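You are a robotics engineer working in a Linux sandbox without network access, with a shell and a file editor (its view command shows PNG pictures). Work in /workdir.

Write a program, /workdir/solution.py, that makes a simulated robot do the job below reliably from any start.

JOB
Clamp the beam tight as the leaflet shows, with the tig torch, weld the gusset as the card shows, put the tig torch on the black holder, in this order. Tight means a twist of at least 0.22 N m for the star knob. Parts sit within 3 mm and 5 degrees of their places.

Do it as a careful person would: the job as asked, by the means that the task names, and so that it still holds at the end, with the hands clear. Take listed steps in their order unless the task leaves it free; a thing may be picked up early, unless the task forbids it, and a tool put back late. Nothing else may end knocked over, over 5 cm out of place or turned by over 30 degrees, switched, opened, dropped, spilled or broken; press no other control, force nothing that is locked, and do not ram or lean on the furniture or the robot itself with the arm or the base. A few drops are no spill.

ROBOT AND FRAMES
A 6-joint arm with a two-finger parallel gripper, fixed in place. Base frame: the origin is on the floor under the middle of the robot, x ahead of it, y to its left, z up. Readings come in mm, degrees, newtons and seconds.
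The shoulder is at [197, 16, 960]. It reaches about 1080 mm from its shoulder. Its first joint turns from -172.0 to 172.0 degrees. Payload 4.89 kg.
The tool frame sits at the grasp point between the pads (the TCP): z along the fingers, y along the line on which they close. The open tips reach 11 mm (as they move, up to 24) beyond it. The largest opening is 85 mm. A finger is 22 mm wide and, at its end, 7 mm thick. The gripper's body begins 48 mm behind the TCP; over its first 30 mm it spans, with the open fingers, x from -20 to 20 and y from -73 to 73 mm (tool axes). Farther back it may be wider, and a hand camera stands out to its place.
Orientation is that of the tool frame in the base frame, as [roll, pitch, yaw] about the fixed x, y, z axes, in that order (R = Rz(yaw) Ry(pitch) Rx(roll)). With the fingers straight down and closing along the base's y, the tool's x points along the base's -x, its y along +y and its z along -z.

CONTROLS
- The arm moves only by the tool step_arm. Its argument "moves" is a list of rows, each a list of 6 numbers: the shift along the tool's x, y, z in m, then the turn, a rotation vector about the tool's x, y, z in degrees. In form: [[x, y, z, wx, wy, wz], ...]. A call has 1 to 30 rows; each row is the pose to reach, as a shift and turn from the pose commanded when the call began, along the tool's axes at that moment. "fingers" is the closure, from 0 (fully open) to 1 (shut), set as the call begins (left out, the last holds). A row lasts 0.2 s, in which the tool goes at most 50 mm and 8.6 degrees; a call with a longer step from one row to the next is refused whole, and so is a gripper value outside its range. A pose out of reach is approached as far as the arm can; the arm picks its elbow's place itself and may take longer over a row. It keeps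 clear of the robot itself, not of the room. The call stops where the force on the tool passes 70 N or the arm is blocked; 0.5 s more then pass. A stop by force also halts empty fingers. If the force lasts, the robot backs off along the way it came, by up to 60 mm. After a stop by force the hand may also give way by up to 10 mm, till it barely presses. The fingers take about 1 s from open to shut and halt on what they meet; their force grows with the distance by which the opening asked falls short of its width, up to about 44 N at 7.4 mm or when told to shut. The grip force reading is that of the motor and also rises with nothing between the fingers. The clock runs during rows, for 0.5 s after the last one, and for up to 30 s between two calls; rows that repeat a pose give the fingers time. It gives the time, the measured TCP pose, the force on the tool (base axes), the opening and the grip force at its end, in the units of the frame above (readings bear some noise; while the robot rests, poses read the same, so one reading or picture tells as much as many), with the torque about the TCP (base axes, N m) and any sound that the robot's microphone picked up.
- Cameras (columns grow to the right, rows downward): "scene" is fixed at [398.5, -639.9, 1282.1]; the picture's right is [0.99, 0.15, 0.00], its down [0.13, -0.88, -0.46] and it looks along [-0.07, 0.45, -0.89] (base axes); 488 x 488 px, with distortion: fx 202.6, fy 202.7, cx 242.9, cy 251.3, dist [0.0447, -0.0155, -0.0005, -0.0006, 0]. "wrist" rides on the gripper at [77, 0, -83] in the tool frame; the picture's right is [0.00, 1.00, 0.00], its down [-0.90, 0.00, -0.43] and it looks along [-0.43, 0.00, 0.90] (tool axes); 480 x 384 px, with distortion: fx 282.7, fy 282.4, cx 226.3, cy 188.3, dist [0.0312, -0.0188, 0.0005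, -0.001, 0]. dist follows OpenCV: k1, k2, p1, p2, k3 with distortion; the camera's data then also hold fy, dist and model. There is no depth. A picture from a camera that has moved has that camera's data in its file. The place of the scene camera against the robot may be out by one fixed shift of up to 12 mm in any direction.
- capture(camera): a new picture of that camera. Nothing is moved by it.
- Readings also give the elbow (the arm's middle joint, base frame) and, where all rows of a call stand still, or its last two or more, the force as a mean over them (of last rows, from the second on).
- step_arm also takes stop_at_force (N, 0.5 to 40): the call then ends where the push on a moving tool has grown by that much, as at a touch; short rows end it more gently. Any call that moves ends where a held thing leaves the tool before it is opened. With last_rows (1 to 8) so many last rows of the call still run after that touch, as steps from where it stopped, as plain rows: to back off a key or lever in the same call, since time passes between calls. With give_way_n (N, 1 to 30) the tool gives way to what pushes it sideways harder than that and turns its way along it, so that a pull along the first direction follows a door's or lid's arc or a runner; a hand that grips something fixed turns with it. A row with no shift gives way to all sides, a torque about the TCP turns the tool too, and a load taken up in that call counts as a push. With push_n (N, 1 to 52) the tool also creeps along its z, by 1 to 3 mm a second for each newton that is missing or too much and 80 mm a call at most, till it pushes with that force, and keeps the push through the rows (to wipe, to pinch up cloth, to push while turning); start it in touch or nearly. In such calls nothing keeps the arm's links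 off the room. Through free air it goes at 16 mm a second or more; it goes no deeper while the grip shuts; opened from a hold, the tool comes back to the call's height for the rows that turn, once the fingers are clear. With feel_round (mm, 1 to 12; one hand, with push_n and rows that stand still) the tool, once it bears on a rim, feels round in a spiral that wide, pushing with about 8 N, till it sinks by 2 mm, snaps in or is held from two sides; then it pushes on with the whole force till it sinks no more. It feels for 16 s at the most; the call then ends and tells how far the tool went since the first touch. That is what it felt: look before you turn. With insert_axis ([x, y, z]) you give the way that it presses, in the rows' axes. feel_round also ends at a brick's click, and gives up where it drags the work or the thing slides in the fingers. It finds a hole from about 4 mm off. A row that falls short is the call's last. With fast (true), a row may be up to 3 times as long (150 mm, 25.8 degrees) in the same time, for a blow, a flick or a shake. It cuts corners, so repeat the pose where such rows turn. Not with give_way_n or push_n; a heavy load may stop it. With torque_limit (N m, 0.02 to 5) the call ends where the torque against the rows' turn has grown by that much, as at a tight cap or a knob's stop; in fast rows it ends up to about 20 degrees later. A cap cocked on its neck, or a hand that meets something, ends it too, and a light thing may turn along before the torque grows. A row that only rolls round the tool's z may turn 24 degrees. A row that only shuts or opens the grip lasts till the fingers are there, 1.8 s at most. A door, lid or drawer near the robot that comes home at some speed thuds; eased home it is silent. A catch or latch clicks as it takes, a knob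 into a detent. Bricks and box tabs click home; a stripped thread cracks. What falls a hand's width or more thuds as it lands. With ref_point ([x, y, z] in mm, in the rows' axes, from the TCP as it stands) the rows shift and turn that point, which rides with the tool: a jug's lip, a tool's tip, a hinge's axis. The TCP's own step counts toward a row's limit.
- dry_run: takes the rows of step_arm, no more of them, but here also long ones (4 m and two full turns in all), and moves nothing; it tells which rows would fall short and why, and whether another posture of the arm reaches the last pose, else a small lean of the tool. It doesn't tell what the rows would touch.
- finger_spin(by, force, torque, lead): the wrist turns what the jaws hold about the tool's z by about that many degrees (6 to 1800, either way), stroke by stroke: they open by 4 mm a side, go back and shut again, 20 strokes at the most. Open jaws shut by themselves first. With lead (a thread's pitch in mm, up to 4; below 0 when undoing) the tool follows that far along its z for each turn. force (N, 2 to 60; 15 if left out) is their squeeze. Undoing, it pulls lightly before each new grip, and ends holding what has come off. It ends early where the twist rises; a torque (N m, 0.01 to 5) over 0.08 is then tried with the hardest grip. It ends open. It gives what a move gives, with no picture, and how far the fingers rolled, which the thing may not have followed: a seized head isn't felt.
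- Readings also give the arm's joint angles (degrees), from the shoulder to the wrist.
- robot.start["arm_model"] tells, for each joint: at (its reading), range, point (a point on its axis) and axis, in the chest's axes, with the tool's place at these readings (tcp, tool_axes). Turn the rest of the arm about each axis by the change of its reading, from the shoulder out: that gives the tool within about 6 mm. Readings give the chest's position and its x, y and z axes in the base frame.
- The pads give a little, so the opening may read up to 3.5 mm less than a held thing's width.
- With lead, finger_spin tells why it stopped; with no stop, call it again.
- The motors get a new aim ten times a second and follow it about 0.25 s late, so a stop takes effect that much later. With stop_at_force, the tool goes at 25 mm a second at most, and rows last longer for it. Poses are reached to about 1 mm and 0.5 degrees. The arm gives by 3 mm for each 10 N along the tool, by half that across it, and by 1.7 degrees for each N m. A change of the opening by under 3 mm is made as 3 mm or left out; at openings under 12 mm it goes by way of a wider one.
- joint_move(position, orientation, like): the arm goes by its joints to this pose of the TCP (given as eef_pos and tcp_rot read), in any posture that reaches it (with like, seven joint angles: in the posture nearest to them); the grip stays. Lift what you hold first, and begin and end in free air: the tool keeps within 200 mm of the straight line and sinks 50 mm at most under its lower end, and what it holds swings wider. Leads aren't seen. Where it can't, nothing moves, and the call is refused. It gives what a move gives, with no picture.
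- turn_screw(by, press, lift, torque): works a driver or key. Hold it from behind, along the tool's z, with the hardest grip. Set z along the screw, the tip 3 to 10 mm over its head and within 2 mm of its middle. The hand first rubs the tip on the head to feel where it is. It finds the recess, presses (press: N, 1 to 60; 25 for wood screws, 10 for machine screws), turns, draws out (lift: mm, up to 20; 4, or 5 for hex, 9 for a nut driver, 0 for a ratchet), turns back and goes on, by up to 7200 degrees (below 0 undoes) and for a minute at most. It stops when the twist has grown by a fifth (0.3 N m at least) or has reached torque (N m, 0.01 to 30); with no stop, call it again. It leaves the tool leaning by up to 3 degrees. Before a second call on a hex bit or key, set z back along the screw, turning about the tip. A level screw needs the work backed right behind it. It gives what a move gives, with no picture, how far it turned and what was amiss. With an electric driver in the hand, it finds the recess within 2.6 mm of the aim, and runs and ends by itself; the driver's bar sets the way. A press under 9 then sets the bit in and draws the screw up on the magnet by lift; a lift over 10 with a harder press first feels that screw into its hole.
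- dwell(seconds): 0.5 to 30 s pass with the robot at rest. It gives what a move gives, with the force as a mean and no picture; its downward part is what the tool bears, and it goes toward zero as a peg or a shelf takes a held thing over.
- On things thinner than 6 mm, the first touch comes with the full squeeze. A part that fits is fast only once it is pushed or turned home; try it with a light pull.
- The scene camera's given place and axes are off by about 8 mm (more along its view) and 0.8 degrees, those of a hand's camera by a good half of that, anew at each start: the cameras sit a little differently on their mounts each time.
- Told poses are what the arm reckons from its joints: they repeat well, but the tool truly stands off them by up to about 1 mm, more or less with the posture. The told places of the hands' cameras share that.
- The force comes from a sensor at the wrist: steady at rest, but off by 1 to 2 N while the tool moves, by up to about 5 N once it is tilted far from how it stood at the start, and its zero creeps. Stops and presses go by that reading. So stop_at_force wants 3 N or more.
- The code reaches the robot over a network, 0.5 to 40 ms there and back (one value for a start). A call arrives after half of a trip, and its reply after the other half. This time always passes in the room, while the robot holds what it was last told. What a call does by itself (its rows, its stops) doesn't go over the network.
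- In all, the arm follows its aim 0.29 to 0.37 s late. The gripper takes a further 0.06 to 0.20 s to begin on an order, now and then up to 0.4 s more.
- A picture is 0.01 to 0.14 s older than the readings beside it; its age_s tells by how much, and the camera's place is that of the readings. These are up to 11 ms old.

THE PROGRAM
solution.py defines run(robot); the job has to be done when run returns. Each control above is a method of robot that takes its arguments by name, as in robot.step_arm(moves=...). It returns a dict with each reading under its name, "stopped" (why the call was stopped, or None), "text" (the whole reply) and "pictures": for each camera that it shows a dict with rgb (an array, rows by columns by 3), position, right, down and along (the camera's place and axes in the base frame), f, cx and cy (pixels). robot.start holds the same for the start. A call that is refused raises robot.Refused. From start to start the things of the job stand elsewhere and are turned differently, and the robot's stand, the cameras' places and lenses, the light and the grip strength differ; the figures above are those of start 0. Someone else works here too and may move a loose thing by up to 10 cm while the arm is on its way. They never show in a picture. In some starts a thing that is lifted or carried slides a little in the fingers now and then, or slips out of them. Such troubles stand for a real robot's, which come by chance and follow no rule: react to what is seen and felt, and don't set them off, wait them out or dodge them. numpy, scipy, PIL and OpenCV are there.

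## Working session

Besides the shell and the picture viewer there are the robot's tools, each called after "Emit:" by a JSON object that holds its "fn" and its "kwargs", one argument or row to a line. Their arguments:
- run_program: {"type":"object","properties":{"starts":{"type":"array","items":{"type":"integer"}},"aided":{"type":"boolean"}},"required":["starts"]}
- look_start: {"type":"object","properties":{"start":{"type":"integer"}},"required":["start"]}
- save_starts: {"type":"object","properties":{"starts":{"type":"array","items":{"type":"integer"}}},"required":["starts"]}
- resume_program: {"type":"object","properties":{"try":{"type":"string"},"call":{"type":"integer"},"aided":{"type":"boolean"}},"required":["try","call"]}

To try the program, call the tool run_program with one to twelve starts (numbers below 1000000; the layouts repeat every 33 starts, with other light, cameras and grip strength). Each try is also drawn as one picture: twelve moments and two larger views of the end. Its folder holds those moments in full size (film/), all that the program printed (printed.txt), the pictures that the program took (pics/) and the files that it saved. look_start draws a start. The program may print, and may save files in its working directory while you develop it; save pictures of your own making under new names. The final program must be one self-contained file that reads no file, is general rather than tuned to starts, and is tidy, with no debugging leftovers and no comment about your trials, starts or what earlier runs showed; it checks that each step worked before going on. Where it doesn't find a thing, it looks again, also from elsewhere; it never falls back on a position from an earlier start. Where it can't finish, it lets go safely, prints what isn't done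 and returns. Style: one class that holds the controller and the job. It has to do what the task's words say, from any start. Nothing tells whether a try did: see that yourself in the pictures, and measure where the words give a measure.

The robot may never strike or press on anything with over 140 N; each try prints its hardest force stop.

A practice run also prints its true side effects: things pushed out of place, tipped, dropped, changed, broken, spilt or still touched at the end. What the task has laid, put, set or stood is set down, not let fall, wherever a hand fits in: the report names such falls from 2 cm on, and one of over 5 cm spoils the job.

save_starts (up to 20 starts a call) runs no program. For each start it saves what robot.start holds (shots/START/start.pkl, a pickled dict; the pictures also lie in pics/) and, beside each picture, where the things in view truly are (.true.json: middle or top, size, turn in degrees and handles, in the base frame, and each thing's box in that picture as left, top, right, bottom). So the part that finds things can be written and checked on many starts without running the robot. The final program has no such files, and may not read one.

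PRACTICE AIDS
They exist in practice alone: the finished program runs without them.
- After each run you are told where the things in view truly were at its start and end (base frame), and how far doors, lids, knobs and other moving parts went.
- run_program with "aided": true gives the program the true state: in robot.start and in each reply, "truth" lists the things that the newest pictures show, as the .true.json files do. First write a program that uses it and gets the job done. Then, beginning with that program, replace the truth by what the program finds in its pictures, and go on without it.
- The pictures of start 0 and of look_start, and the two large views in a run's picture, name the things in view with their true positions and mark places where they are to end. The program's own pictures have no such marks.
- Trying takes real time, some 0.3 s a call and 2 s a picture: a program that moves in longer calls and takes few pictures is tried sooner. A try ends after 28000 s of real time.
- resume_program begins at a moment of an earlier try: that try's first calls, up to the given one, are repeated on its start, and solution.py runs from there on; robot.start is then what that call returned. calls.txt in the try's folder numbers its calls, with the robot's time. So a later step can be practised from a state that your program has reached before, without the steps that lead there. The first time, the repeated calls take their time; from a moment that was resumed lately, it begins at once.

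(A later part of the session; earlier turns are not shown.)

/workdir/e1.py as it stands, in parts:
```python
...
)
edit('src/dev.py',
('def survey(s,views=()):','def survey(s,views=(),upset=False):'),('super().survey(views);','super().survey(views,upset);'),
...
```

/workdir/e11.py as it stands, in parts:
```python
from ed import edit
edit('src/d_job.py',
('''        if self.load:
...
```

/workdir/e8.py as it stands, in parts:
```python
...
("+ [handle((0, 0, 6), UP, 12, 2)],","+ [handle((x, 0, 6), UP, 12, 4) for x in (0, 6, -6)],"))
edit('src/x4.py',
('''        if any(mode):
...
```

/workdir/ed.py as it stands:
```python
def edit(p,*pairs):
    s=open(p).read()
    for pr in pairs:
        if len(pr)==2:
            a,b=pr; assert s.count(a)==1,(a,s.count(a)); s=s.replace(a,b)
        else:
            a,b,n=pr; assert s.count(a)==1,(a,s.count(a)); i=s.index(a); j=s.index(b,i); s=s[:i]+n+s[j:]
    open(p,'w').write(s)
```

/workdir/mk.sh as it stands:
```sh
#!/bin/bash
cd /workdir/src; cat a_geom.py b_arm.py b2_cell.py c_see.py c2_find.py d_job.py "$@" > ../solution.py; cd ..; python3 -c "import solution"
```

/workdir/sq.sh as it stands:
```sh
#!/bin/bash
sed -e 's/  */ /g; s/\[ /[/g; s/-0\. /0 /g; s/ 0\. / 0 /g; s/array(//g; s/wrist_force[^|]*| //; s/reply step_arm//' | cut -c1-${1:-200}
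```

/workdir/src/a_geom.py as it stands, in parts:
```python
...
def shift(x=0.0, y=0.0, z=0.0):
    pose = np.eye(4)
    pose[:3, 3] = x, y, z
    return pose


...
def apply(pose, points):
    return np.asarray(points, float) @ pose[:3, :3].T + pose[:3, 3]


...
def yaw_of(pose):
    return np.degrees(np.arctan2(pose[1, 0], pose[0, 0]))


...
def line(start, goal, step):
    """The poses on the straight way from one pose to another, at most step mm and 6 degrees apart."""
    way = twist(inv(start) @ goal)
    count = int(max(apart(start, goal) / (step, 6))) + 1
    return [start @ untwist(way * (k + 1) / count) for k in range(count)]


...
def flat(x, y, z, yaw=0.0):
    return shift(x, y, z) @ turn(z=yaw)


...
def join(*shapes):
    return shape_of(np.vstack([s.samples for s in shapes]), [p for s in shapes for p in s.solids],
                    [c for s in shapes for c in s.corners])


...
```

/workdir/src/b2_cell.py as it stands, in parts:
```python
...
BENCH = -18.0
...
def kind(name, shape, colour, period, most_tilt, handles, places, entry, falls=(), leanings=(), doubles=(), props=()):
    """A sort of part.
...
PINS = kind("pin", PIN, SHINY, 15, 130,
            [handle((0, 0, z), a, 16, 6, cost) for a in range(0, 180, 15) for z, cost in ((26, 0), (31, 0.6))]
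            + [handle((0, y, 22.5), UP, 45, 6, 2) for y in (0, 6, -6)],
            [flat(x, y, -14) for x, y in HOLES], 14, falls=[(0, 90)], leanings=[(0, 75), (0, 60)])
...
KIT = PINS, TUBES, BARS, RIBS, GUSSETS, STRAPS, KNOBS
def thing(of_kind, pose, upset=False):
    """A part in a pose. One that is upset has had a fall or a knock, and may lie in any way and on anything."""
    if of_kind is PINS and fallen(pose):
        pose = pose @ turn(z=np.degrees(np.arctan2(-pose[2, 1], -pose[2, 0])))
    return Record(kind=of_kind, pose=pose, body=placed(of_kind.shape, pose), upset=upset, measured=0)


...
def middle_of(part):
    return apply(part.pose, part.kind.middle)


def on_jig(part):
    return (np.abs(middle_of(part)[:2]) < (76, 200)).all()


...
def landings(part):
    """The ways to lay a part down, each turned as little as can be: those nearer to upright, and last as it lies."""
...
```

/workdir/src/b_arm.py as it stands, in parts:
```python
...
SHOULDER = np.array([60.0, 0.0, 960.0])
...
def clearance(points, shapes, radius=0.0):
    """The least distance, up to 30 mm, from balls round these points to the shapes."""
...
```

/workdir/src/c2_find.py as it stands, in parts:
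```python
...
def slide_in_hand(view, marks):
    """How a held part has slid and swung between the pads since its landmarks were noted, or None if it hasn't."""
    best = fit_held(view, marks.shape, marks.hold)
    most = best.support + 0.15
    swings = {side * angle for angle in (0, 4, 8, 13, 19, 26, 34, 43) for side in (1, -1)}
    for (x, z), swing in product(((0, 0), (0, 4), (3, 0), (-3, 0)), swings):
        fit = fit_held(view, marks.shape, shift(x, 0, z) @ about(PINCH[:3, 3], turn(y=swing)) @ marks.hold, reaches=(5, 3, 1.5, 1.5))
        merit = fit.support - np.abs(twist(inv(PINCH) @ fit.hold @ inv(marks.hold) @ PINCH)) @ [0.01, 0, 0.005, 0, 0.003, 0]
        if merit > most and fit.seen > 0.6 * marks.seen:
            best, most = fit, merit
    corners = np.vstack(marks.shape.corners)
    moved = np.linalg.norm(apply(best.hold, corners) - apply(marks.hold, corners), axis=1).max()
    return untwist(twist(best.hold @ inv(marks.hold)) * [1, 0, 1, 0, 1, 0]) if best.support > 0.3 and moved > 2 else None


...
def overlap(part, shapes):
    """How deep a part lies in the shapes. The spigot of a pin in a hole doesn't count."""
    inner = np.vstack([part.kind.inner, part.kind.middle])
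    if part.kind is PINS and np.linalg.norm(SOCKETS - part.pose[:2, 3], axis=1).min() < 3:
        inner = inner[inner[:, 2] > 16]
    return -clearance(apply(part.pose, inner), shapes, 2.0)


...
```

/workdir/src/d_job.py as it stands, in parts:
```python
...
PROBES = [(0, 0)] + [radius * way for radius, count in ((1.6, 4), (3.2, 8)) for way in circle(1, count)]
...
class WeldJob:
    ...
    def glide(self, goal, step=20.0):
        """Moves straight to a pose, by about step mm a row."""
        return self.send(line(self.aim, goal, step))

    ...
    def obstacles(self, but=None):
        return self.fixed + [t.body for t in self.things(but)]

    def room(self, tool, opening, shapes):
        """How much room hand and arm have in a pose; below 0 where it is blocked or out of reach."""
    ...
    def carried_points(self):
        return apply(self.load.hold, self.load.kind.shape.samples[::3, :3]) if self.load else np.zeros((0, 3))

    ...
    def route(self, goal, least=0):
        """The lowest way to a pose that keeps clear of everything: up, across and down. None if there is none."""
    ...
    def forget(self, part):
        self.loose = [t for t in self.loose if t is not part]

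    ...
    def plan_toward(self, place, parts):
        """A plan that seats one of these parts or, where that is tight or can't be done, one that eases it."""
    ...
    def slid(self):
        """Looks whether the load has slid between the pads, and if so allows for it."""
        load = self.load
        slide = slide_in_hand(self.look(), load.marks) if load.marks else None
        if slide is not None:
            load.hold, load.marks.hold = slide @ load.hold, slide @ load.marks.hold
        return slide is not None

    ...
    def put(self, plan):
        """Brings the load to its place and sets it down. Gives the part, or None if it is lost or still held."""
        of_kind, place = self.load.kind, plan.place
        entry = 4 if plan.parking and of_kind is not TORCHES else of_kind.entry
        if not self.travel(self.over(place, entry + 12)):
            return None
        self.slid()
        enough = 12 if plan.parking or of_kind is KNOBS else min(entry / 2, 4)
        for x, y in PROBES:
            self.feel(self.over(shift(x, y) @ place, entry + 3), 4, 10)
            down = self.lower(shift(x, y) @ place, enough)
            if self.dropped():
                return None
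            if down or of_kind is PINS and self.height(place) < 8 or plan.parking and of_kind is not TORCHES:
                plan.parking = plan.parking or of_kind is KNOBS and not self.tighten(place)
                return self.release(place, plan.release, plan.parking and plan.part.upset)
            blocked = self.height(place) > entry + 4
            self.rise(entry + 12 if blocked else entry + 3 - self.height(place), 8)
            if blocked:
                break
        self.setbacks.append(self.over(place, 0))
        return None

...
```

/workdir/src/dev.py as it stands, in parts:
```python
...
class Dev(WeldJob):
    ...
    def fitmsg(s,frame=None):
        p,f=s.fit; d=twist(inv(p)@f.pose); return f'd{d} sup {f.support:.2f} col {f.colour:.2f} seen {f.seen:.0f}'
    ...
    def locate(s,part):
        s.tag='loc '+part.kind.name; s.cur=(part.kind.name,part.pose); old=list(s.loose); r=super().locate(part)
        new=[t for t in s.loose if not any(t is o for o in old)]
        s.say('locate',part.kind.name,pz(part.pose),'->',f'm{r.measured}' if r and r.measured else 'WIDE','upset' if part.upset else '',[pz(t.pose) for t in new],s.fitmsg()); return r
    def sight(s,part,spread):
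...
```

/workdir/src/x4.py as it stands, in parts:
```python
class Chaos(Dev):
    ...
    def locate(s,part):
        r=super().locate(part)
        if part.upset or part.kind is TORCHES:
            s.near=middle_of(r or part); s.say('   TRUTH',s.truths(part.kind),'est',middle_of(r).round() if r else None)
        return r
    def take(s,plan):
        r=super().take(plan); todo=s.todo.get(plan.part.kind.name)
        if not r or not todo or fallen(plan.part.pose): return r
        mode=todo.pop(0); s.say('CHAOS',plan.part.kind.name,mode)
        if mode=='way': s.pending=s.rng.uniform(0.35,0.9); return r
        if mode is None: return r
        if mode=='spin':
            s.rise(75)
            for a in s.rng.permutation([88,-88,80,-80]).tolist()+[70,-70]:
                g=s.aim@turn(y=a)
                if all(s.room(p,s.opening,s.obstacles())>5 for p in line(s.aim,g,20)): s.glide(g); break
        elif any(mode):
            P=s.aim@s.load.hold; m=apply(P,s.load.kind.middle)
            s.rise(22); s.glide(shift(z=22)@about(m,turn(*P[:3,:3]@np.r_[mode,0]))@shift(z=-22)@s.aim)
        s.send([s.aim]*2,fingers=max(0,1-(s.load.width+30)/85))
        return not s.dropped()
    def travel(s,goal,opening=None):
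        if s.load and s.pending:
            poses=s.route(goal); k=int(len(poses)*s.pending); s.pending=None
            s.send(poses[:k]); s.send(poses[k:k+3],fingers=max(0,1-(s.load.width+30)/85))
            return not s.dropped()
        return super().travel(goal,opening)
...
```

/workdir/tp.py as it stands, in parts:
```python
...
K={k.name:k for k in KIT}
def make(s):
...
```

View /workdir/v/a.png

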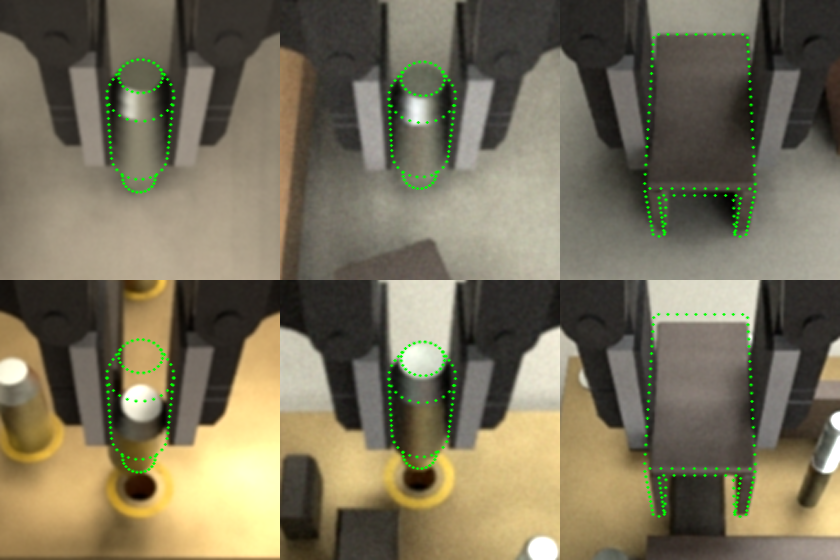

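```bash
cd /workdir && export OMP_NUM_THREADS=1 && sed -i 's/product(((0, 0), (0, 4), (3, 0), (-3, 0)), swings)/product(((0, 0), (0, 4), (3, 0), (-3, 0), (0, 9), (0, 15), (4, 9), (-4, 9)), swings)/' src/c2_find.py && cp /tmp/a.txt /tmp/a0.txt && cp /tmp/b.txt /tmp/b0.txt; (python3 t33.py runs/026* runs/025* > /tmp/a.txt 2>&1 & python3 t33.py runs/028* runs/024* > /tmp/b.txt 2>&1; wait; diff /tmp/a0.txt /tmp/a.txt; diff /tmp/b0.txt /tmp/b.txt) | ./sq.sh 150; grep -v '\]  \. ' runs/028_start127/dev.txt | awk -F'[][ ]' '$2>=171 && $2<=204' | grep -v felt | ./sq.sh 130 | head -20
```

```text
2c2
< 026_start112 260 rib slide [-0.3 3.6 -1. ] left [1. -0.6 -0.9] 1 1
---
> 026_start112 260 rib slide [-3.3 8.8 -5.1] left [5.5 -0.6 -6. ] 1 5
17c17
< 254 0.22666271371165597
---
> 254 0.4875340189520768
6,7c6,7
< 028_start127 151 pin slide None left [-3.5 0.5 15.4] 12 0
< 028_start127 205 pin slide [1.9 -0.6 -9.6] left [0.8 -1.2 0 ] 10 10
---
> 028_start127 151 pin slide [5.3 10.1 -0.5] left [-8.6 0.5 5.3] 12 1
> 028_start127 205 pin slide None left [-6.1 -1.2 -11. ] 10 1
19c19
< 243 0.226401040583481
---
> 243 0.48781724035004037
[174 t=274] lower False [0.3 0.1 12.6 0 0 0. ]
[178 t=279] lower False [0. -0.2 12.7 -0.1 0 0 ]
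[182 t=284] lower False [0.1 0.4 12.6 0.4 -0.1 -0.3]
[186 t=289] lower False [-0.2 0.4 12.4 0.4 -0.1 -0.3]
[190 t=294] lower False [0.3 0.2 11.9 0.1 -0.1 0 ]
[194 t=300] lower False [-0.5 0 12.2 0.1 -0.1 0 ]
[198 t=305] lower False [0.2 0.4 12.5 0.1 -0.1 0 ]
[202 t=310] lower False [0.2 0.2 12.4 0.1 -0.1 0 ]
```

```bash
cd /workdir && export OMP_NUM_THREADS=1 && sed -i 's/, (0, 9), (0, 15), (4, 9), (-4, 9)), swings)/), swings)/' src/c2_find.py && cat > e13.py <<'E'
from ed import edit
edit('src/d_job.py',
('''        self.slid()
        enough = 12 if''','''        enough = 12 if'''),
('''        for x, y in PROBES:
''','''        for x, y in PROBES:
            self.slid()
'''))
E
python3 e13.py; grep -n "swings" src/c2_find.py; cat > t34.py <<'E'
# random strays on the jig: is there a way on?
from tp import *
import sys
rng=np.random.default_rng(int(sys.argv[2]))
name=sys.argv[1]; k=K[name]
def pz(p): return np.r_[p[:3,3],yaw_of(p),np.degrees(np.arccos(np.clip(p[2,2],-1,1)))].round()
ok=0
for n in range(int(sys.argv[3])):
    s=int(rng.integers(33)); j=make(s)
    for kk in KIT:
        places=sorted(kk.places,key=lambda p:-np.linalg.norm((j.frame@p)[:2,3]-SHOULDER[:2]))
        m=len(places) if kk is not k else int(rng.integers(len(places)))
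        for p in places[:m]:
            c=[t for t in j.loose if t.kind is kk]
            if c: j.forget(c[0])
            j.seated.append(thing(kk,p))
        if kk is k: place=places[m]; break
    c=[t for t in j.loose if t.kind is k]
    if c: j.forget(c[0])
    shapes=j.obstacles()
    while True:
        rest=k.landings[rng.integers(len(k.landings))] if k is not PINS else k.landings[1]
        xy=place[:2,3]+rng.normal(0,25,2); yaw=rng.uniform(0,360)
        z=next((z for z in (0,16,21,25,37) if overlap(thing(k,flat(*xy,z+1.5,yaw)@rest),shapes)<0),None)
        t=thing(k,flat(*xy,z or 0,yaw)@rest,True)
        if z is not None and on_jig(t) and (z==0 or clearance(np.array([[*xy,z-1.]]),shapes)<0): break
    j.loose.append(t); t.measured=1; o=[]; t0=time.time(); first=pz(t.pose); mid=middle_of(t).round()
    for _ in range(6):
        p=j.plan_toward(place,[t])
        if p is None: o.append('NONE'); break
        o.append(f"{'drag' if p.grip is None else 'park' if p.parking else 'seat'}{'' if p.part is t else ' '+p.part.kind.name} c{p.cost:.1f}")
        if p.grip is not None and not p.parking: ok+=1; break
        j.forget(p.part); u=thing(p.part.kind,p.place); j.loose.append(u)
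        if p.part is t: t=u
    if o[-1]=='NONE' or len(o)>3 or time.time()-t0>40: print(s,len(j.seated),mid,first[3:],o,f'{time.time()-t0:.0f}s',flush=True)
print(name,'ok',ok,'of',n+1)
E
(python3 t34.py pin 1 40 > /tmp/a.txt 2>&1 & (python3 t34.py rib 1 20; python3 t34.py "star knob" 1 20) > /tmp/b.txt 2>&1; wait; cat /tmp/a.txt /tmp/b.txt) | ./sq.sh 150
```

```text
192:    swings = {side * angle for angle in (0, 4, 8, 13, 19, 26, 34, 43) for side in (1, -1)}
193:    for (x, z), swing in product(((0, 0), (0, 4), (3, 0), (-3, 0)), swings):
1 0 [30. -112. 8.] [69. 90.] ['NONE'] 21s
15 0 [24. -107. 8.] [-44. 90.] ['park c2.0', 'seat c7.2'] 63s
14 5 [-31. 135. 8.] [76. 90.] ['NONE'] 17s
20 0 [47. -129. 8.] [-99. 90.] ['NONE'] 21s
25 0 [25. -113. 8.] [-58. 90.] ['NONE'] 154s
17 0 [63. -146. 8.] [12. 90.] ['NONE'] 11s
pin ok 35 of 40
20 8 [9. -181. 13.] [-125. 90.] ['NONE'] 15s
2 9 [7. 148. 28.] [1. 180.] ['NONE'] 33s
9 8 [27. 198. 12.] [168. 180.] ['park c6.6', 'park c4.8', 'seat c0.3'] 55s
17 8 [11. -107. 50.] [-90. 180.] ['park c5.5', 'seat c7.2'] 155s
15 9 [2. 140. 29.] [-14. 90.] ['park c4.6', 'park c5.6', 'seat c0.2'] 67s
rib ok 18 of 20
star knob ok 20 of 20
```

```bash
cd /workdir && cat > e14.py <<'E'
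from ed import edit
edit('src/x4.py',
('''        if mode is None: return r
''','''        if mode=='late': s.pending=s.rng.uniform(0.75,1.1); return r
        if mode is None: return r
'''),
('''                if all(s.room(p,s.opening,s.obstacles())>5 for p in line(s.aim,g,20)): s.glide(g); break
''','''                if all(s.room(p,s.opening,s.obstacles())>5 for p in line(s.aim,g,20)):
                    s.glide(g)
                    for z in (90,75,60,45,30,15):
                        if all(s.room(p,s.opening+30,s.obstacles())>5 and clearance(apply(p,s.carried_points()),s.obstacles())>5 and apply(p,s.carried_points())[:,2].min()>BENCH+8 for p in line(g,shift(z=-z)@g,15)): s.glide(shift(z=-z)@g); break
                    break
'''),
('''            poses=s.route(goal); k=int(len(poses)*s.pending); s.pending=None
''','''            poses=s.route(shift(*s.rng.normal(0,2,2))@goal) or s.route(goal)
            if not poses: return False
            poses=poses+[poses[-1]]*9; k=int((len(poses)-9)*s.pending); s.pending=None
'''))
edit('src/dev.py',("old=list(s.loose); r=super().locate(part)","old=list(s.loose); t0=time.time(); r=super().locate(part)"),
("[pz(t.pose) for t in new],s.fitmsg())","[pz(t.pose) for t in new],f'{time.time()-t0:.0f}s',s.fitmsg())"))
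E
python3 e14.py; cat > src/x5.py <<'E'
SEED=2; SKIP=[]
PLAN={'pin':['late',None,None,'late',None,'late'],'square tube':['late'],'flat bar':['late'],'rib':['late',None,'late'],'gusset':['late'],'strap':['late',None,'late'],'star knob':['late',None,'late'],'tig torch':['late']}
E
./mk.sh dev.py x4.py x5.py
```

```text
(no output)
```

Emit:
{"fn": "run_program", "kwargs": {
  "starts": [38,42,47,49,54,61],
  "aided": true
}}

```text
start 38: the program ran to its end; ended at 5476 s after 2506 calls; force stops 0; side effects: none; picture: runs/029_start38/film.png
truly, at the start (base frame, mm): locating pin middle [967.0, 124.0, 762.0], turned 9.0 degrees; locating pin middle [963.0, -8.0, 762.0], turned -34.0 degrees; locating pin middle [959.0, 203.0, 762.0], turned 35.0 degrees; locating pin middle [765.0, 113.0, 762.0], turned 23.0 degrees; locating pin middle [985.0, -107.0, 762.0], turned 79.0 degrees; locating pin middle [956.0, -198.0, 762.0], turned 146.0 degrees; short square tube middle [663.0, -175.0, 752.0], turned -92.0 degrees; flat bar middle [725.0, -130.0, 756.0], turned -90.0 degrees; channel rib middle [926.0, 323.0, 752.0], turned 108.0 degrees; channel rib middle [698.0, 172.0, 752.0], turned -11.0 degrees; gusset middle [685.0, 299.0, 753.0], turned 15.0 degrees; clamp strap middle [942.0, -395.0, 746.0], turned 109.0 degrees; clamp strap middle [799.0, -541.0, 746.0], turned 77.0 degrees; star knob middle [786.0, -408.0, 752.0], turned -57.0 degrees; star knob middle [1009.0, -187.0, 752.0], turned -140.0 degrees; tig torch middle [695.0, -447.0, 805.0], turned -90.0 degrees
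truly, at the end (base frame, mm): locating pin middle [903.0, -20.0, 768.0], turned 33.0 degrees; locating pin middle [823.0, 19.0, 767.0], turned 146.0 degrees; locating pin middle [800.0, -279.0, 768.0], turned -57.0 degrees; locating pin middle [800.0, -20.0, 768.0], turned 56.0 degrees; short square tube middle [822.0, -151.0, 773.0], turned -90.0 degrees; flat bar middle [642.0, -160.0, 752.0], turned -89.0 degrees; channel rib middle [864.0, -222.0, 770.0], turned 73.0 degrees; gusset middle [864.0, -150.0, 792.0], turned -92.0 degrees; clamp strap middle [862.0, -268.0, 785.0], turned 0.0 degrees; star knob middle [860.0, -255.0, 807.0], turned 61.0 degrees; tig torch middle [772.0, 3.0, 759.0], turned 87.0 degrees; leaflet middle [1139.0, 176.0, 873.0], turned -93.0 degrees; tig torch lead middle [961.0, -271.0, 769.0]; weld card middle [1146.0, -190.0, 851.0], turned -90.0 degrees
The pin slipped out of the fingers.
The pin slipped out of the fingers.
The pin slipped out of the fingers.
The pin slipped out of the fingers.
The square tube slipped out of the fingers.
The flat bar slipped out of the fingers.
The rib slipped out of the fingers.
The gusset slipped out of the fingers.
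The strap slipped out of the fingers.
The star knob slipped out of the fingers.
The star knob slipped out of the fingers.
Stopped because the tig torch couldn't be taken. Not done: welding the gusset, putting the tig torch on its holder.

start 42: the program ran to its end; ended at 2177 s after 903 calls; force stops 0; side effects: none; picture: runs/029_start42/film.png
truly, at the start (base frame, mm): locating pin middle [804.0, 477.0, 762.0], turned 162.0 degrees; locating pin middle [618.0, 221.0, 762.0], turned -121.0 degrees; locating pin middle [749.0, 419.0, 762.0], turned -177.0 degrees; locating pin middle [564.0, 259.0, 762.0], turned 32.0 degrees; locating pin middle [611.0, 121.0, 762.0], turned 32.0 degrees; locating pin middle [855.0, 110.0, 762.0], turned 140.0 degrees; short square tube middle [517.0, 18.0, 752.0], turned -88.0 degrees; flat bar middle [575.0, 20.0, 756.0], turned -90.0 degrees; channel rib middle [678.0, 477.0, 752.0], turned -95.0 degrees; channel rib middle [784.0, 224.0, 752.0], turned 176.0 degrees; gusset middle [540.0, 348.0, 753.0], turned 87.0 degrees; clamp strap middle [848.0, -79.0, 746.0], turned -120.0 degrees; clamp strap middle [715.0, -310.0, 746.0], turned 137.0 degrees; star knob middle [838.0, -252.0, 752.0], turned 107.0 degrees; star knob middle [604.0, -186.0, 752.0], turned -11.0 degrees; tig torch middle [545.0, -297.0, 805.0], turned -90.0 degrees
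truly, at the end (base frame, mm): locating pin middle [651.0, 130.0, 767.0], turned -118.0 degrees; locating pin middle [651.0, -130.0, 767.0], turned 6.0 degrees; locating pin middle [672.0, 169.0, 767.0], turned 25.0 degrees; locating pin middle [752.0, -130.0, 767.0], turned -110.0 degrees; locating pin middle [752.0, 130.0, 767.0], turned -139.0 degrees; short square tube middle [672.0, 0.0, 770.0], turned -90.0 degrees; flat bar middle [740.0, 0.0, 770.0], turned -90.0 degrees; channel rib middle [711.0, 145.0, 770.0], turned 90.0 degrees; channel rib middle [710.0, -145.0, 770.0], turned 90.0 degrees; gusset middle [580.0, 299.0, 753.0], turned 89.0 degrees; clamp strap middle [848.0, -79.0, 746.0], turned -120.0 degrees; clamp strap middle [715.0, -310.0, 746.0], turned 137.0 degrees; star knob middle [838.0, -252.0, 752.0], turned 107.0 degrees; star knob middle [604.0, -186.0, 752.0], turned -11.0 degrees; tig torch middle [545.0, -297.0, 805.0], turned -90.0 degrees; black holder top [545.0, -295.0, 760.0], turned 90.0 degrees
The pin slipped out of the fingers.
The pin slipped out of the fingers.
The pin slipped out of the fingers.
The square tube slipped out of the fingers.
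The flat bar slipped out of the fingers.
The rib slipped out of the fingers.
The rib slipped out of the fingers.
Stopped because row 1 steps farther than a row can; nothing moved. Not done: clamping the beam, welding the gusset, putting the tig torch on its holder.
The gusset slipped out of the fingers.

start 47: the program ran to its end; ended at 4355 s after 2162 calls; force stops 1, the hardest at 70 N; side effects: jig pin on the floor; picture: runs/029_start47/film.png
truly, at the start (base frame, mm): locating pin middle [756.0, -91.0, 762.0], turned -158.0 degrees; locating pin middle [880.0, 8.0, 762.0], turned 96.0 degrees; locating pin middle [501.0, -99.0, 762.0], turned 55.0 degrees; locating pin middle [864.0, -77.0, 762.0], turned -121.0 degrees; locating pin middle [642.0, 80.0, 762.0], turned 127.0 degrees; locating pin middle [554.0, -19.0, 762.0], turned -82.0 degrees; short square tube middle [518.0, -303.0, 752.0], turned -86.0 degrees; flat bar middle [575.0, -280.0, 756.0], turned -90.0 degrees; channel rib middle [871.0, -159.0, 752.0], turned -156.0 degrees; channel rib middle [586.0, 147.0, 752.0], turned 87.0 degrees; gusset middle [525.0, 63.0, 753.0], turned 73.0 degrees; clamp strap middle [658.0, -622.0, 746.0], turned -92.0 degrees; clamp strap middle [851.0, -339.0, 746.0], turned 46.0 degrees; star knob middle [778.0, -570.0, 752.0], turned 19.0 degrees; star knob middle [847.0, -420.0, 752.0], turned -58.0 degrees; tig torch middle [545.0, -597.0, 805.0], turned -90.0 degrees
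truly, at the end (base frame, mm): locating pin middle [753.0, -429.0, 767.0], turned 131.0 degrees; locating pin middle [672.0, -131.0, 767.0], turned 131.0 degrees; locating pin middle [672.0, -469.0, 767.0], turned 10.0 degrees; locating pin middle [753.0, -170.0, 767.0], turned 37.0 degrees; locating pin middle [646.0, -429.0, 774.0], turned 146.0 degrees; short square tube middle [658.0, -302.0, 770.0], turned -85.0 degrees; flat bar middle [740.0, -300.0, 770.0], turned -90.0 degrees; channel rib middle [713.0, -444.0, 770.0], turned 90.0 degrees; channel rib middle [710.0, -155.0, 770.0], turned -90.0 degrees; gusset middle [710.0, -300.0, 792.0], turned -90.0 degrees; clamp strap middle [711.0, -195.0, 788.0], turned -90.0 degrees; clamp strap middle [711.0, -405.0, 789.0], turned -90.0 degrees; star knob middle [704.0, -225.0, 775.0], turned -98.0 degrees; star knob middle [710.0, -405.0, 807.0], turned -156.0 degrees; tig torch middle [545.0, -597.0, 805.0], turned -90.0 degrees; black holder top [545.0, -595.0, 760.0], turned 90.0 degrees
The pin slipped out of the fingers.
The pin slipped out of the fingers.
The pin slipped out of the fingers.
The rib slipped out of the fingers.
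The square tube slipped out of the fingers.
The flat bar slipped out of the fingers.
The rib slipped out of the fingers.
The gusset slipped out of the fingers.
The strap slipped out of the fingers.
The strap slipped out of the fingers.
The star knob slipped out of the fingers.
The star knob slipped out of the fingers.
The tig torch slipped out of the fingers.
The beam is clamped, the gusset is welded and the tig torch is on its holder.

start 49: the program ran to its end; ended at 3069 s after 1244 calls; force stops 0; side effects: none; picture: runs/029_start49/film.png
truly, at the start (base frame, mm): locating pin middle [255.0, 533.0, 762.0], turned -96.0 degrees; locating pin middle [474.0, 719.0, 762.0], turned 63.0 degrees; locating pin middle [419.0, 406.0, 762.0], turned 76.0 degrees; locating pin middle [530.0, 495.0, 748.0], turned 47.0 degrees; locating pin middle [270.0, 385.0, 762.0], turned 27.0 degrees; locating pin middle [332.0, 635.0, 762.0], turned -92.0 degrees; short square tube middle [486.0, 170.0, 752.0], turned -49.0 degrees; flat bar middle [534.0, 209.0, 756.0], turned -45.0 degrees; channel rib middle [611.0, 480.0, 752.0], turned 24.0 degrees; channel rib middle [345.0, 508.0, 752.0], turned 3.0 degrees; gusset middle [355.0, 381.0, 753.0], turned -36.0 degrees; clamp strap middle [779.0, 372.0, 746.0], turned -150.0 degrees; clamp strap middle [913.0, 127.0, 746.0], turned 113.0 degrees; star knob middle [910.0, 212.0, 752.0], turned -138.0 degrees; star knob middle [851.0, 14.0, 752.0], turned -100.0 degrees; tig torch middle [737.0, -37.0, 805.0], turned -45.0 degrees
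truly, at the end (base frame, mm): locating pin middle [694.0, 156.0, 767.0], turned -34.0 degrees; locating pin middle [510.0, 340.0, 767.0], turned 12.0 degrees; locating pin middle [765.0, 227.0, 767.0], turned 11.0 degrees; locating pin middle [497.0, 383.0, 767.0], turned 41.0 degrees; locating pin middle [737.0, 143.0, 767.0], turned -37.0 degrees; locating pin middle [581.0, 411.0, 767.0], turned 9.0 degrees; short square tube middle [617.0, 263.0, 770.0], turned -45.0 degrees; flat bar middle [725.0, 376.0, 751.0], turned -42.0 degrees; channel rib middle [747.0, 188.0, 770.0], turned -45.0 degrees; channel rib middle [542.0, 394.0, 770.0], turned 135.0 degrees; gusset middle [644.0, 290.0, 792.0], turned -45.0 degrees; clamp strap middle [718.0, 215.0, 785.0], turned 135.0 degrees; clamp strap middle [733.0, 318.0, 770.0], turned 140.0 degrees; star knob middle [910.0, 212.0, 752.0], turned -138.0 degrees; star knob middle [851.0, 14.0, 752.0], turned -100.0 degrees; tig torch middle [737.0, -37.0, 805.0], turned -45.0 degrees
The pin slipped out of the fingers.
The pin slipped out of the fingers.
The pin slipped out of the fingers.
The pin slipped out of the fingers.
The square tube slipped out of the fingers.
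The flat bar slipped out of the fingers.
The strap slipped out of the fingers.
The rib slipped out of the fingers.
The rib slipped out of the fingers.
The gusset slipped out of the fingers.
The gusset slipped out of the fingers.
Stopped because row 1 steps farther than a row can; nothing moved. Not done: clamping the beam, welding the gusset, putting the tig torch on its holder.
The strap slipped out of the fingers.

start 54: the program ran to its end; ended at 4803 s after 2308 calls; force stops 0; side effects: harm booked: fixture burn (tig torch, law seam: 0.0 to 214.98); tig torch was dropped, not set down; tig torch was let fall 11 cm into its place; picture: runs/029_start54/film.png
truly, at the start (base frame, mm): locating pin middle [193.0, 749.0, 762.0], turned -32.0 degrees; locating pin middle [707.0, 661.0, 762.0], turned -179.0 degrees; locating pin middle [317.0, 593.0, 762.0], turned 72.0 degrees; locating pin middle [389.0, 729.0, 762.0], turned 53.0 degrees; locating pin middle [661.0, 743.0, 762.0], turned -85.0 degrees; locating pin middle [340.0, 640.0, 762.0], turned 73.0 degrees; short square tube middle [488.0, 433.0, 752.0], turned -40.0 degrees; flat bar middle [534.0, 491.0, 756.0], turned -45.0 degrees; channel rib middle [492.0, 906.0, 752.0], turned -139.0 degrees; channel rib middle [209.0, 816.0, 752.0], turned -27.0 degrees; gusset middle [295.0, 753.0, 753.0], turned -10.0 degrees; clamp strap middle [816.0, 406.0, 746.0], turned -69.0 degrees; clamp strap middle [872.0, 298.0, 746.0], turned -47.0 degrees; star knob middle [697.0, 363.0, 752.0], turned -9.0 degrees; star knob middle [818.0, 599.0, 752.0], turned 5.0 degrees; tig torch middle [737.0, 246.0, 805.0], turned -45.0 degrees
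truly, at the end (base frame, mm): locating pin middle [694.0, 439.0, 767.0], turned 148.0 degrees; locating pin middle [497.0, 666.0, 767.0], turned 64.0 degrees; locating pin middle [581.0, 694.0, 767.0], turned -34.0 degrees; locating pin middle [737.0, 426.0, 767.0], turned 13.0 degrees; short square tube middle [615.0, 545.0, 770.0], turned -45.0 degrees; flat bar middle [665.0, 595.0, 780.0], turned -44.0 degrees; channel rib middle [697.0, 517.0, 770.0], turned -81.0 degrees; channel rib middle [647.0, 566.0, 770.0], turned -151.0 degrees; gusset middle [608.0, 606.0, 799.0], turned -43.0 degrees; clamp strap middle [793.0, 369.0, 746.0], turned 135.0 degrees; clamp strap middle [581.0, 326.0, 746.0], turned -135.0 degrees; star knob middle [733.0, 492.0, 779.0], turned -32.0 degrees; star knob middle [718.0, 499.0, 807.0], turned 45.0 degrees; tig torch middle [583.0, 472.0, 766.0], turned -42.0 degrees; black holder top [735.0, 247.0, 760.0], turned 135.0 degrees; tig torch lead middle [1018.0, 366.0, 754.0]
The pin slipped out of the fingers.
The pin slipped out of the fingers.
The pin slipped out of the fingers.
The square tube slipped out of the fingers.
The flat bar slipped out of the fingers.
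The strap slipped out of the fingers.
The rib slipped out of the fingers.
The rib slipped out of the fingers.
The gusset slipped out of the fingers.
The strap slipped out of the fingers.
The star knob slipped out of the fingers.
The star knob slipped out of the fingers.
The star knob slipped out of the fingers.
The tig torch slipped out of the fingers.
Stopped because the tig torch couldn't be taken. Not done: welding the gusset, putting the tig torch on its holder.

start 61: the program ran to its end; ended at 2242 s after 1003 calls; force stops 0; side effects: none; picture: runs/029_start61/film.png
truly, at the start (base frame, mm): locating pin middle [610.0, -410.0, 762.0], turned 163.0 degrees; locating pin middle [815.0, -372.0, 762.0], turned 166.0 degrees; locating pin middle [469.0, -269.0, 762.0], turned -136.0 degrees; locating pin middle [623.0, -361.0, 762.0], turned 162.0 degrees; locating pin middle [387.0, -480.0, 762.0], turned 19.0 degrees; locating pin middle [780.0, -437.0, 762.0], turned 154.0 degrees; short square tube middle [311.0, -397.0, 752.0], turned 47.0 degrees; flat bar middle [350.0, -463.0, 756.0], turned -135.0 degrees; channel rib middle [675.0, -516.0, 752.0], turned -139.0 degrees; channel rib middle [520.0, -196.0, 752.0], turned 149.0 degrees; gusset middle [710.0, -160.0, 753.0], turned -177.0 degrees; clamp strap middle [293.0, -821.0, 746.0], turned 89.0 degrees; clamp strap middle [545.0, -662.0, 746.0], turned 108.0 degrees; star knob middle [187.0, -712.0, 752.0], turned -18.0 degrees; star knob middle [125.0, -770.0, 752.0], turned -158.0 degrees; tig torch middle [104.0, -666.0, 805.0], turned -135.0 degrees
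truly, at the end (base frame, mm): locating pin middle [553.0, -510.0, 767.0], turned 79.0 degrees; locating pin middle [285.0, -666.0, 767.0], turned 56.0 degrees; locating pin middle [299.0, -567.0, 748.0], turned 137.0 degrees; locating pin middle [369.0, -694.0, 767.0], turned -146.0 degrees; locating pin middle [297.0, -623.0, 767.0], turned 12.0 degrees; short square tube middle [403.0, -546.0, 770.0], turned 45.0 degrees; flat bar middle [452.0, -593.0, 770.0], turned -135.0 degrees; channel rib middle [328.0, -675.0, 770.0], turned -134.0 degrees; channel rib middle [520.0, -196.0, 752.0], turned 149.0 degrees; gusset middle [710.0, -159.0, 753.0], turned -177.0 degrees; clamp strap middle [293.0, -821.0, 746.0], turned 89.0 degrees; clamp strap middle [545.0, -662.0, 746.0], turned 108.0 degrees; star knob middle [187.0, -712.0, 752.0], turned -18.0 degrees; star knob middle [125.0, -770.0, 752.0], turned -158.0 degrees; tig torch middle [104.0, -666.0, 805.0], turned -135.0 degrees; leaflet middle [879.0, -525.0, 873.0], turned -133.0 degrees
The pin slipped out of the fingers.
The pin slipped out of the fingers.
The pin slipped out of the fingers.
The pin slipped out of the fingers.
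The pin slipped out of the fingers.
The square tube slipped out of the fingers.
The flat bar slipped out of the fingers.
The rib slipped out of the fingers.
Stopped because row 1 steps farther than a row can; nothing moved. Not done: clamping the beam, welding the gusset, putting the tig torch on its holder.
The gusset slipped out of the fingers.
```

```bash
cd /workdir; cat > cd.py <<'E'
# compact chaos digest: per install, the chaos events, the actions and outcome
import sys,re
for f in sys.argv[1:]:
    print('##',f); cur=None; out=[]
    def flush():
        if cur and (len(ev)>2 or any('!' in e for e in ev)):
            o=[]
            for e in ev:
                if o and o[-1][0]==e: o[-1][1]+=1
                else: o.append([e,1])
            s=' '.join(e+(f'x{n}' if n>1 else '') for e,n in o)
            print(cur,s[:420]+(' ...'+s[-60:] if len(s)>480 else s[420:]))
    for l in open(f'runs/{f}/dev.txt'):
        m=re.match(r'\[(\d+) t=\d+\] *(.*)',l.rstrip())
        if not m: continue
        c,t=int(m[1]),m[2]
        if t.startswith('====='): flush(); cur=f'{c} {t[6:].split("[")[0].strip()}:'; ev=[]
        elif cur is None: continue
        elif t.startswith('CHAOS'): ev.append('DROP' if 'None' not in t else '')
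        elif t.startswith('TRUTH'):
            n=lambda s:[round(float(x)) for x in re.findall(r'-?\d+\.?\d*',s)]
            a,b=t.split(' est'); a=n(a); b=n(b); T=[a[i:i+4] for i in range(0,len(a),4)]
            if not b: ev.append('LOST!')
            else:
                T=min(T,key=lambda x:sum((p-q)**2 for p,q in zip(x,b)),default=None)
                d=T and sum((p-q)**2 for p,q in zip(T,b))**.5
                ev.append(f'@{b[0]},{b[1]},{b[2]}/{T and T[3]}'+(f'(off{d:.0f}!)' if T and d>5 else '') if T else f'@{b}?!')
        elif t.startswith('plan'):
            e='park' if 'PARK' in t else 'drag' if 'PUSH' in t else 'seat'
            if not ev or ev[-1]!=e: ev.append(e)
        elif t.startswith('take False'): ev.append('miss')
        elif t.startswith('lower False'): ev.append('lo%d'%(round(float(re.findall(r'-?\d+\.?\d*',t)[2])/4)*4))
        elif t.startswith('SITS False'): ev.append('NOSIT')
        elif t.startswith('TIGHT False'): ev.append('LOOSE')
        elif t.startswith('GAVE'): ev.append(f'GAVEUP{c}!')
        elif t.startswith('survey'): ev.append('SURVEY')
        elif 'left the tool' in t: ev.append('slip')
    flush()
E
python3 cd.py 029_start38 029_start42 029_start47
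```

```text
## 029_start38
64 pin: seat DROP @50,-130,10/0 seat @50,-130,9/0 seat  lo32 slip @-152,-467,-10/90 seat 
140 pin: seat DROP @63,146,7/90 park @63,145,8/90 park @-61,379,-10/90 seat 
206 pin: seat DROP @-17,-101,22/0 seat @-17,-101,22/0 seat
288 pin: park @-152,-467,-10/90 park @-93,263,-10/90 seat @-95,265,-10/90 miss seat lo12 lo8
357 square tube: seat DROP @-29,-2,18/14 seat @-29,-2,18/14 seat lo4 lo12 lo4 lo8 lo4 lo20 lo16 lo4 lo8x3 lo4 lo16 seat @-210,-10,-5/0 seat lo4 lo16 lo4 lo8 lo4 lo20 lo16 lo4 lo8x3 lo4 lo16 seat @-210,-10,-5/0 seat @-191,25,-5/0(off54!) miss seat @-190,78,-5/0 seat @-190,78,-5/0 seat lo8x5 lo20 lo16 lo8x4
711 flat bar: seat DROP @35,2,30/62 park @-149,19,-6/0 seat @-148,19,-6/0 seat lo12x10 lo20x3 seat @-210,-10,-6/0 seat lo12x9 lo24 lo20x3 seat @-210,-10,-6/0 seat lo16x8 lo20 lo32 lo20x3 seat @-210,-10,-6/0 seat lo12x10 lo20x3 seat @-210,-10,-6/0 seat lo16x9 lo24 lo20 lo24x2 seat @-209,-10,-6/0 seat lo12x11 lo20x2 seat @-210,-10,-6/0 seat lo12x9 lo24 lo20x3 seat @-210,-10,-6/0 seat lo12x4 lo20 lo12x4 lo24 lo20x3 seat @-210,-10,-6/ ...3 lo12x2 lo8x2 lo20x2 lo16x2 seat @-210,-10,-6/0 GAVEUP2029!
2029 rib: seat DROP @13,-73,12/0 seat 
2074 rib: GAVEUP2074!
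2074 gusset: seat DROP @13,0,13/0(off21!) GAVEUP2094!
2094 strap: seat DROP @11,-116,26/98 GAVEUP2114!
2114 star knob: seat DROP @96,-155,-4/55 park  seat DROP LOST! SURVEY park @75,-279,0/156 park @75,-279,0/156 park @75,-279,0/156 miss park @-63,-280,0/90 park @-62,-312,0/90 park @-62,-312,0/90 park @-149,-161,-6/0 seat
2410 star knob: park  GAVEUP2434!
2434 weld: LOST! SURVEY @-80,152,2/81x2
2504 tig torch: GAVEUP2504!
## 029_start42
64 pin: seat miss seat DROP @51,130,9/0 seat @51,130,9/0 seat 
133 pin: seat DROP @-25,139,8/90 park @-25,139,8/90 park @-61,261,-10/90 seat 
200 pin: seat DROP LOST! SURVEY seat
301 pin: park @-33,-319,-10/90 park @29,-455,-10/90 seat @29,-455,-10/90 seat
357 square tube: seat DROP @-29,-1,13/0 seat @-29,-1,13/0 seat
409 flat bar: seat DROP @36,2,14/0 seat @38,-1,12/0 seat
461 rib: seat DROP @-4,232,-5/90 seat 
505 rib: park @-4,232,-6/90 park @-60,261,-6/0 seat DROP LOST! SURVEY park LOST! SURVEY park LOST! GAVEUP881!
881 gusset: seat DROP slip @-122,299,-5/0
## 029_start47
66 pin: seat DROP @50,-130,9/0 seat @50,-130,9/0 seat 
125 pin: seat DROP LOST! SURVEYx2 seat  lo12 lo16 lo12
477 pin: seat DROP @98,147,-9/90(off5!) seat
512 pin: park @102,145,-10/90 park @102,145,-10/90 park @-90,290,-10/90 seat
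567 pin: park DROP @149,37,-6/0 GAVEUP593!
593 square tube: seat DROP @-47,-2,18/53 park DROP @-210,21,-6/0 GAVEUP649!
664 rib: seat @149,37,-6/0 seat  lo24 lo12
705 rib: seat DROP LOST! SURVEY seat @-30,233,-6/180 park @-91,290,6/90 seat
824 gusset: seat DROP @8,6,15/5(off23!) park @8,6,16/5(off22!) park @-120,276,-2/148 park @-120,276,-2/148 park @-118,349,-6/180 park @-118,350,-6/180 park @-121,327,-6/180 park @-121,327,-6/180 park @-126,268,-3/123 park @-125,265,-3/123 park @-128,317,-5/0 seat @-128,317,-5/0 seat
1031 strap: seat DROP @95,-80,0/164 seat  lo12x3 lo20 lo12 lo20x8 seat @-30,-251,-13/0 seat DROP @-11,-104,39/8(off20!) seat @-12,-104,39/8(off21!) seat lo20x13 seat @-10,-250,-13/0 seat @-10,-250,-13/0 seat lo8x3 lo20 lo8 lo20x8 seat @-30,-250,-13/0 seat lo8 lo20 lo8x3 lo20x8 seat @-30,-251,-13/0 seat lo8x2 lo4 lo20x10 seat @96,-80,0/164 seat lo8x2 lo4 lo20x10 seat @-30,-251,-13/0 seat lo8x4 lo20x9 seat @-150,-160,-13/180 seat  ...0 seat lo8 lo20 lo8 lo20x10 seat @-150,-161,-12/180 seat lo4
1925 strap: seat @-30,-250,-13/0 seat @-54,-300,-13/0 miss seat @-54,-300,-13/0 seat
1974 star knob: seat DROP @4,-104,58/8 seat 
2015 star knob: seat DROP @4,75,16/90 GAVEUP2035!
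2035 weld: @-157,-296,47/0 DROP @-85,-68,-1/76(off25!) @-110,-71,-6/76x2
2075 tig torch: park @-163,-296,56/38 seat @-157,-296,46/0
```

```bash
cd /workdir && python3 cd.py 029_start49 029_start54 029_start61
```

```text
## 029_start49
66 pin: seat DROP @51,-130,9/0 seat @51,-130,9/0 seat 
125 pin: seat DROP @48,106,8/90 seat @48,106,8/90 seat
178 pin: seat  slip @-9,-8,22/0 seat @-9,-8,22/0 seat DROP @-46,-125,22/0 seat @-46,-125,22/0 seat
309 square tube: seat DROP @-29,-1,12/0 seat @-29,0,12/0 seat
360 flat bar: seat DROP @127,4,-7/102 park @128,4,-5/102 park miss park DROP @6,-253,-12/0 park DROP @-62,262,-6/0 GAVEUP474!
489 rib: seat DROP LOST! SURVEYx3 GAVEUP1030!
1030 gusset: seat DROP @66,21,13/0 seat @66,21,13/0 seat lo8x13 seat @-148,-161,-5/0 seat @-148,-161,-5/0 seat slip @-71,-91,20/33 seat @-71,-91,20/33 seat
1222 strap: seat DROP slip @90,-47,15/89(off5!)
## 029_start54
64 pin: seat DROP LOST! SURVEY seat 
246 pin: seat DROP @-24,-166,16/18 seat @-24,-166,16/18 seat
305 pin: seat DROP @-43,-67,22/0 seat @-43,-67,22/0 seat
356 pin: GAVEUP356!
356 square tube: seat DROP @-29,0,11/0 seat @-29,0,12/0 seat
408 flat bar: seat DROP @42,-1,27/29 park DROP @-28,-251,-12/0 GAVEUP457!
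457 rib: seat DROP LOST! SURVEY park  seat DROP @6,-78,12/90 GAVEUP684!
684 gusset: seat DROP LOST! SURVEY park @-6,46,62/0(off25!) park @-4,26,59/0(off31!) park @-4,27,58/0(off30!) park @-4,17,60/0(off39!) miss park @-4,20,55/0(off34!) park @-2,25,52/0(off28!) park @-2,29,52/0(off25!) park @-2,17,52/0(off35!) park LOST! GAVEUP916!
916 strap: seat  lo16x5 lo20x8 seat @-30,-250,-13/0 seat DROP @-21,-105,35/12(off31!) seat @-11,-105,38/12(off20!) seat @-9,-105,38/12(off18!) seat lo20x13 seat @-48,-250,-12/0 seat @-48,-250,-13/0 seat lo16x4 lo20x9 seat @-29,-250,-13/0 seat lo16x3 lo20x10 seat @-29,-250,-13/0 seat lo16x4 lo20x9 seat @-30,-250,-13/0 seat lo16 lo20 lo16x2 lo20x9 seat lo16x4 lo20x4 lo16 lo20x4 seat @-181,-161,-12/0 seat lo16x5 lo20x8 seat @-30,- ...51,-12/0 seat lo16x4 lo20x9 seat @-30,-250,-13/0 GAVEUP2127!
2127 star knob: seat DROP @15,-123,29/69 park @15,-123,30/69 park slip @15,-121,21/57 miss park  seat DROP @9,-105,56/0 seat
2234 star knob: GAVEUP2234!
2234 weld: @-157,-296,47/0 DROP @-106,-29,4/98 @-105,-28,8/98 @-105,-27,7/98
2275 tig torch: park @-180,-160,-12/0 park @-210,-130,-12/0 GAVEUP2306!
## 029_start61
64 pin: seat DROP @50,-130,10/0 seat @50,-130,9/0 seat 
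123 pin: seat DROP @-29,-155,22/0 seat @-29,-155,22/0 seat slip @-28,-155,22/0 miss seat slip @-27,-154,22/0 miss seat 
202 pin: seat DROP @-51,-122,16/24 seat LOST! SURVEY seat lo24 seat @0,-250,4/0 seat lo24 seat @0,-250,4/0 seat lo12x2
507 pin: GAVEUP507!
507 square tube: seat DROP @-35,0,11/0 seat @-35,0,12/0 seat
561 flat bar: seat DROP @38,-1,11/0 seat @38,-1,12/0 seat
613 rib: seat DROP LOST! SURVEYx2 GAVEUP981!
981 gusset: seat DROP slip @-87,490,-5/0
```

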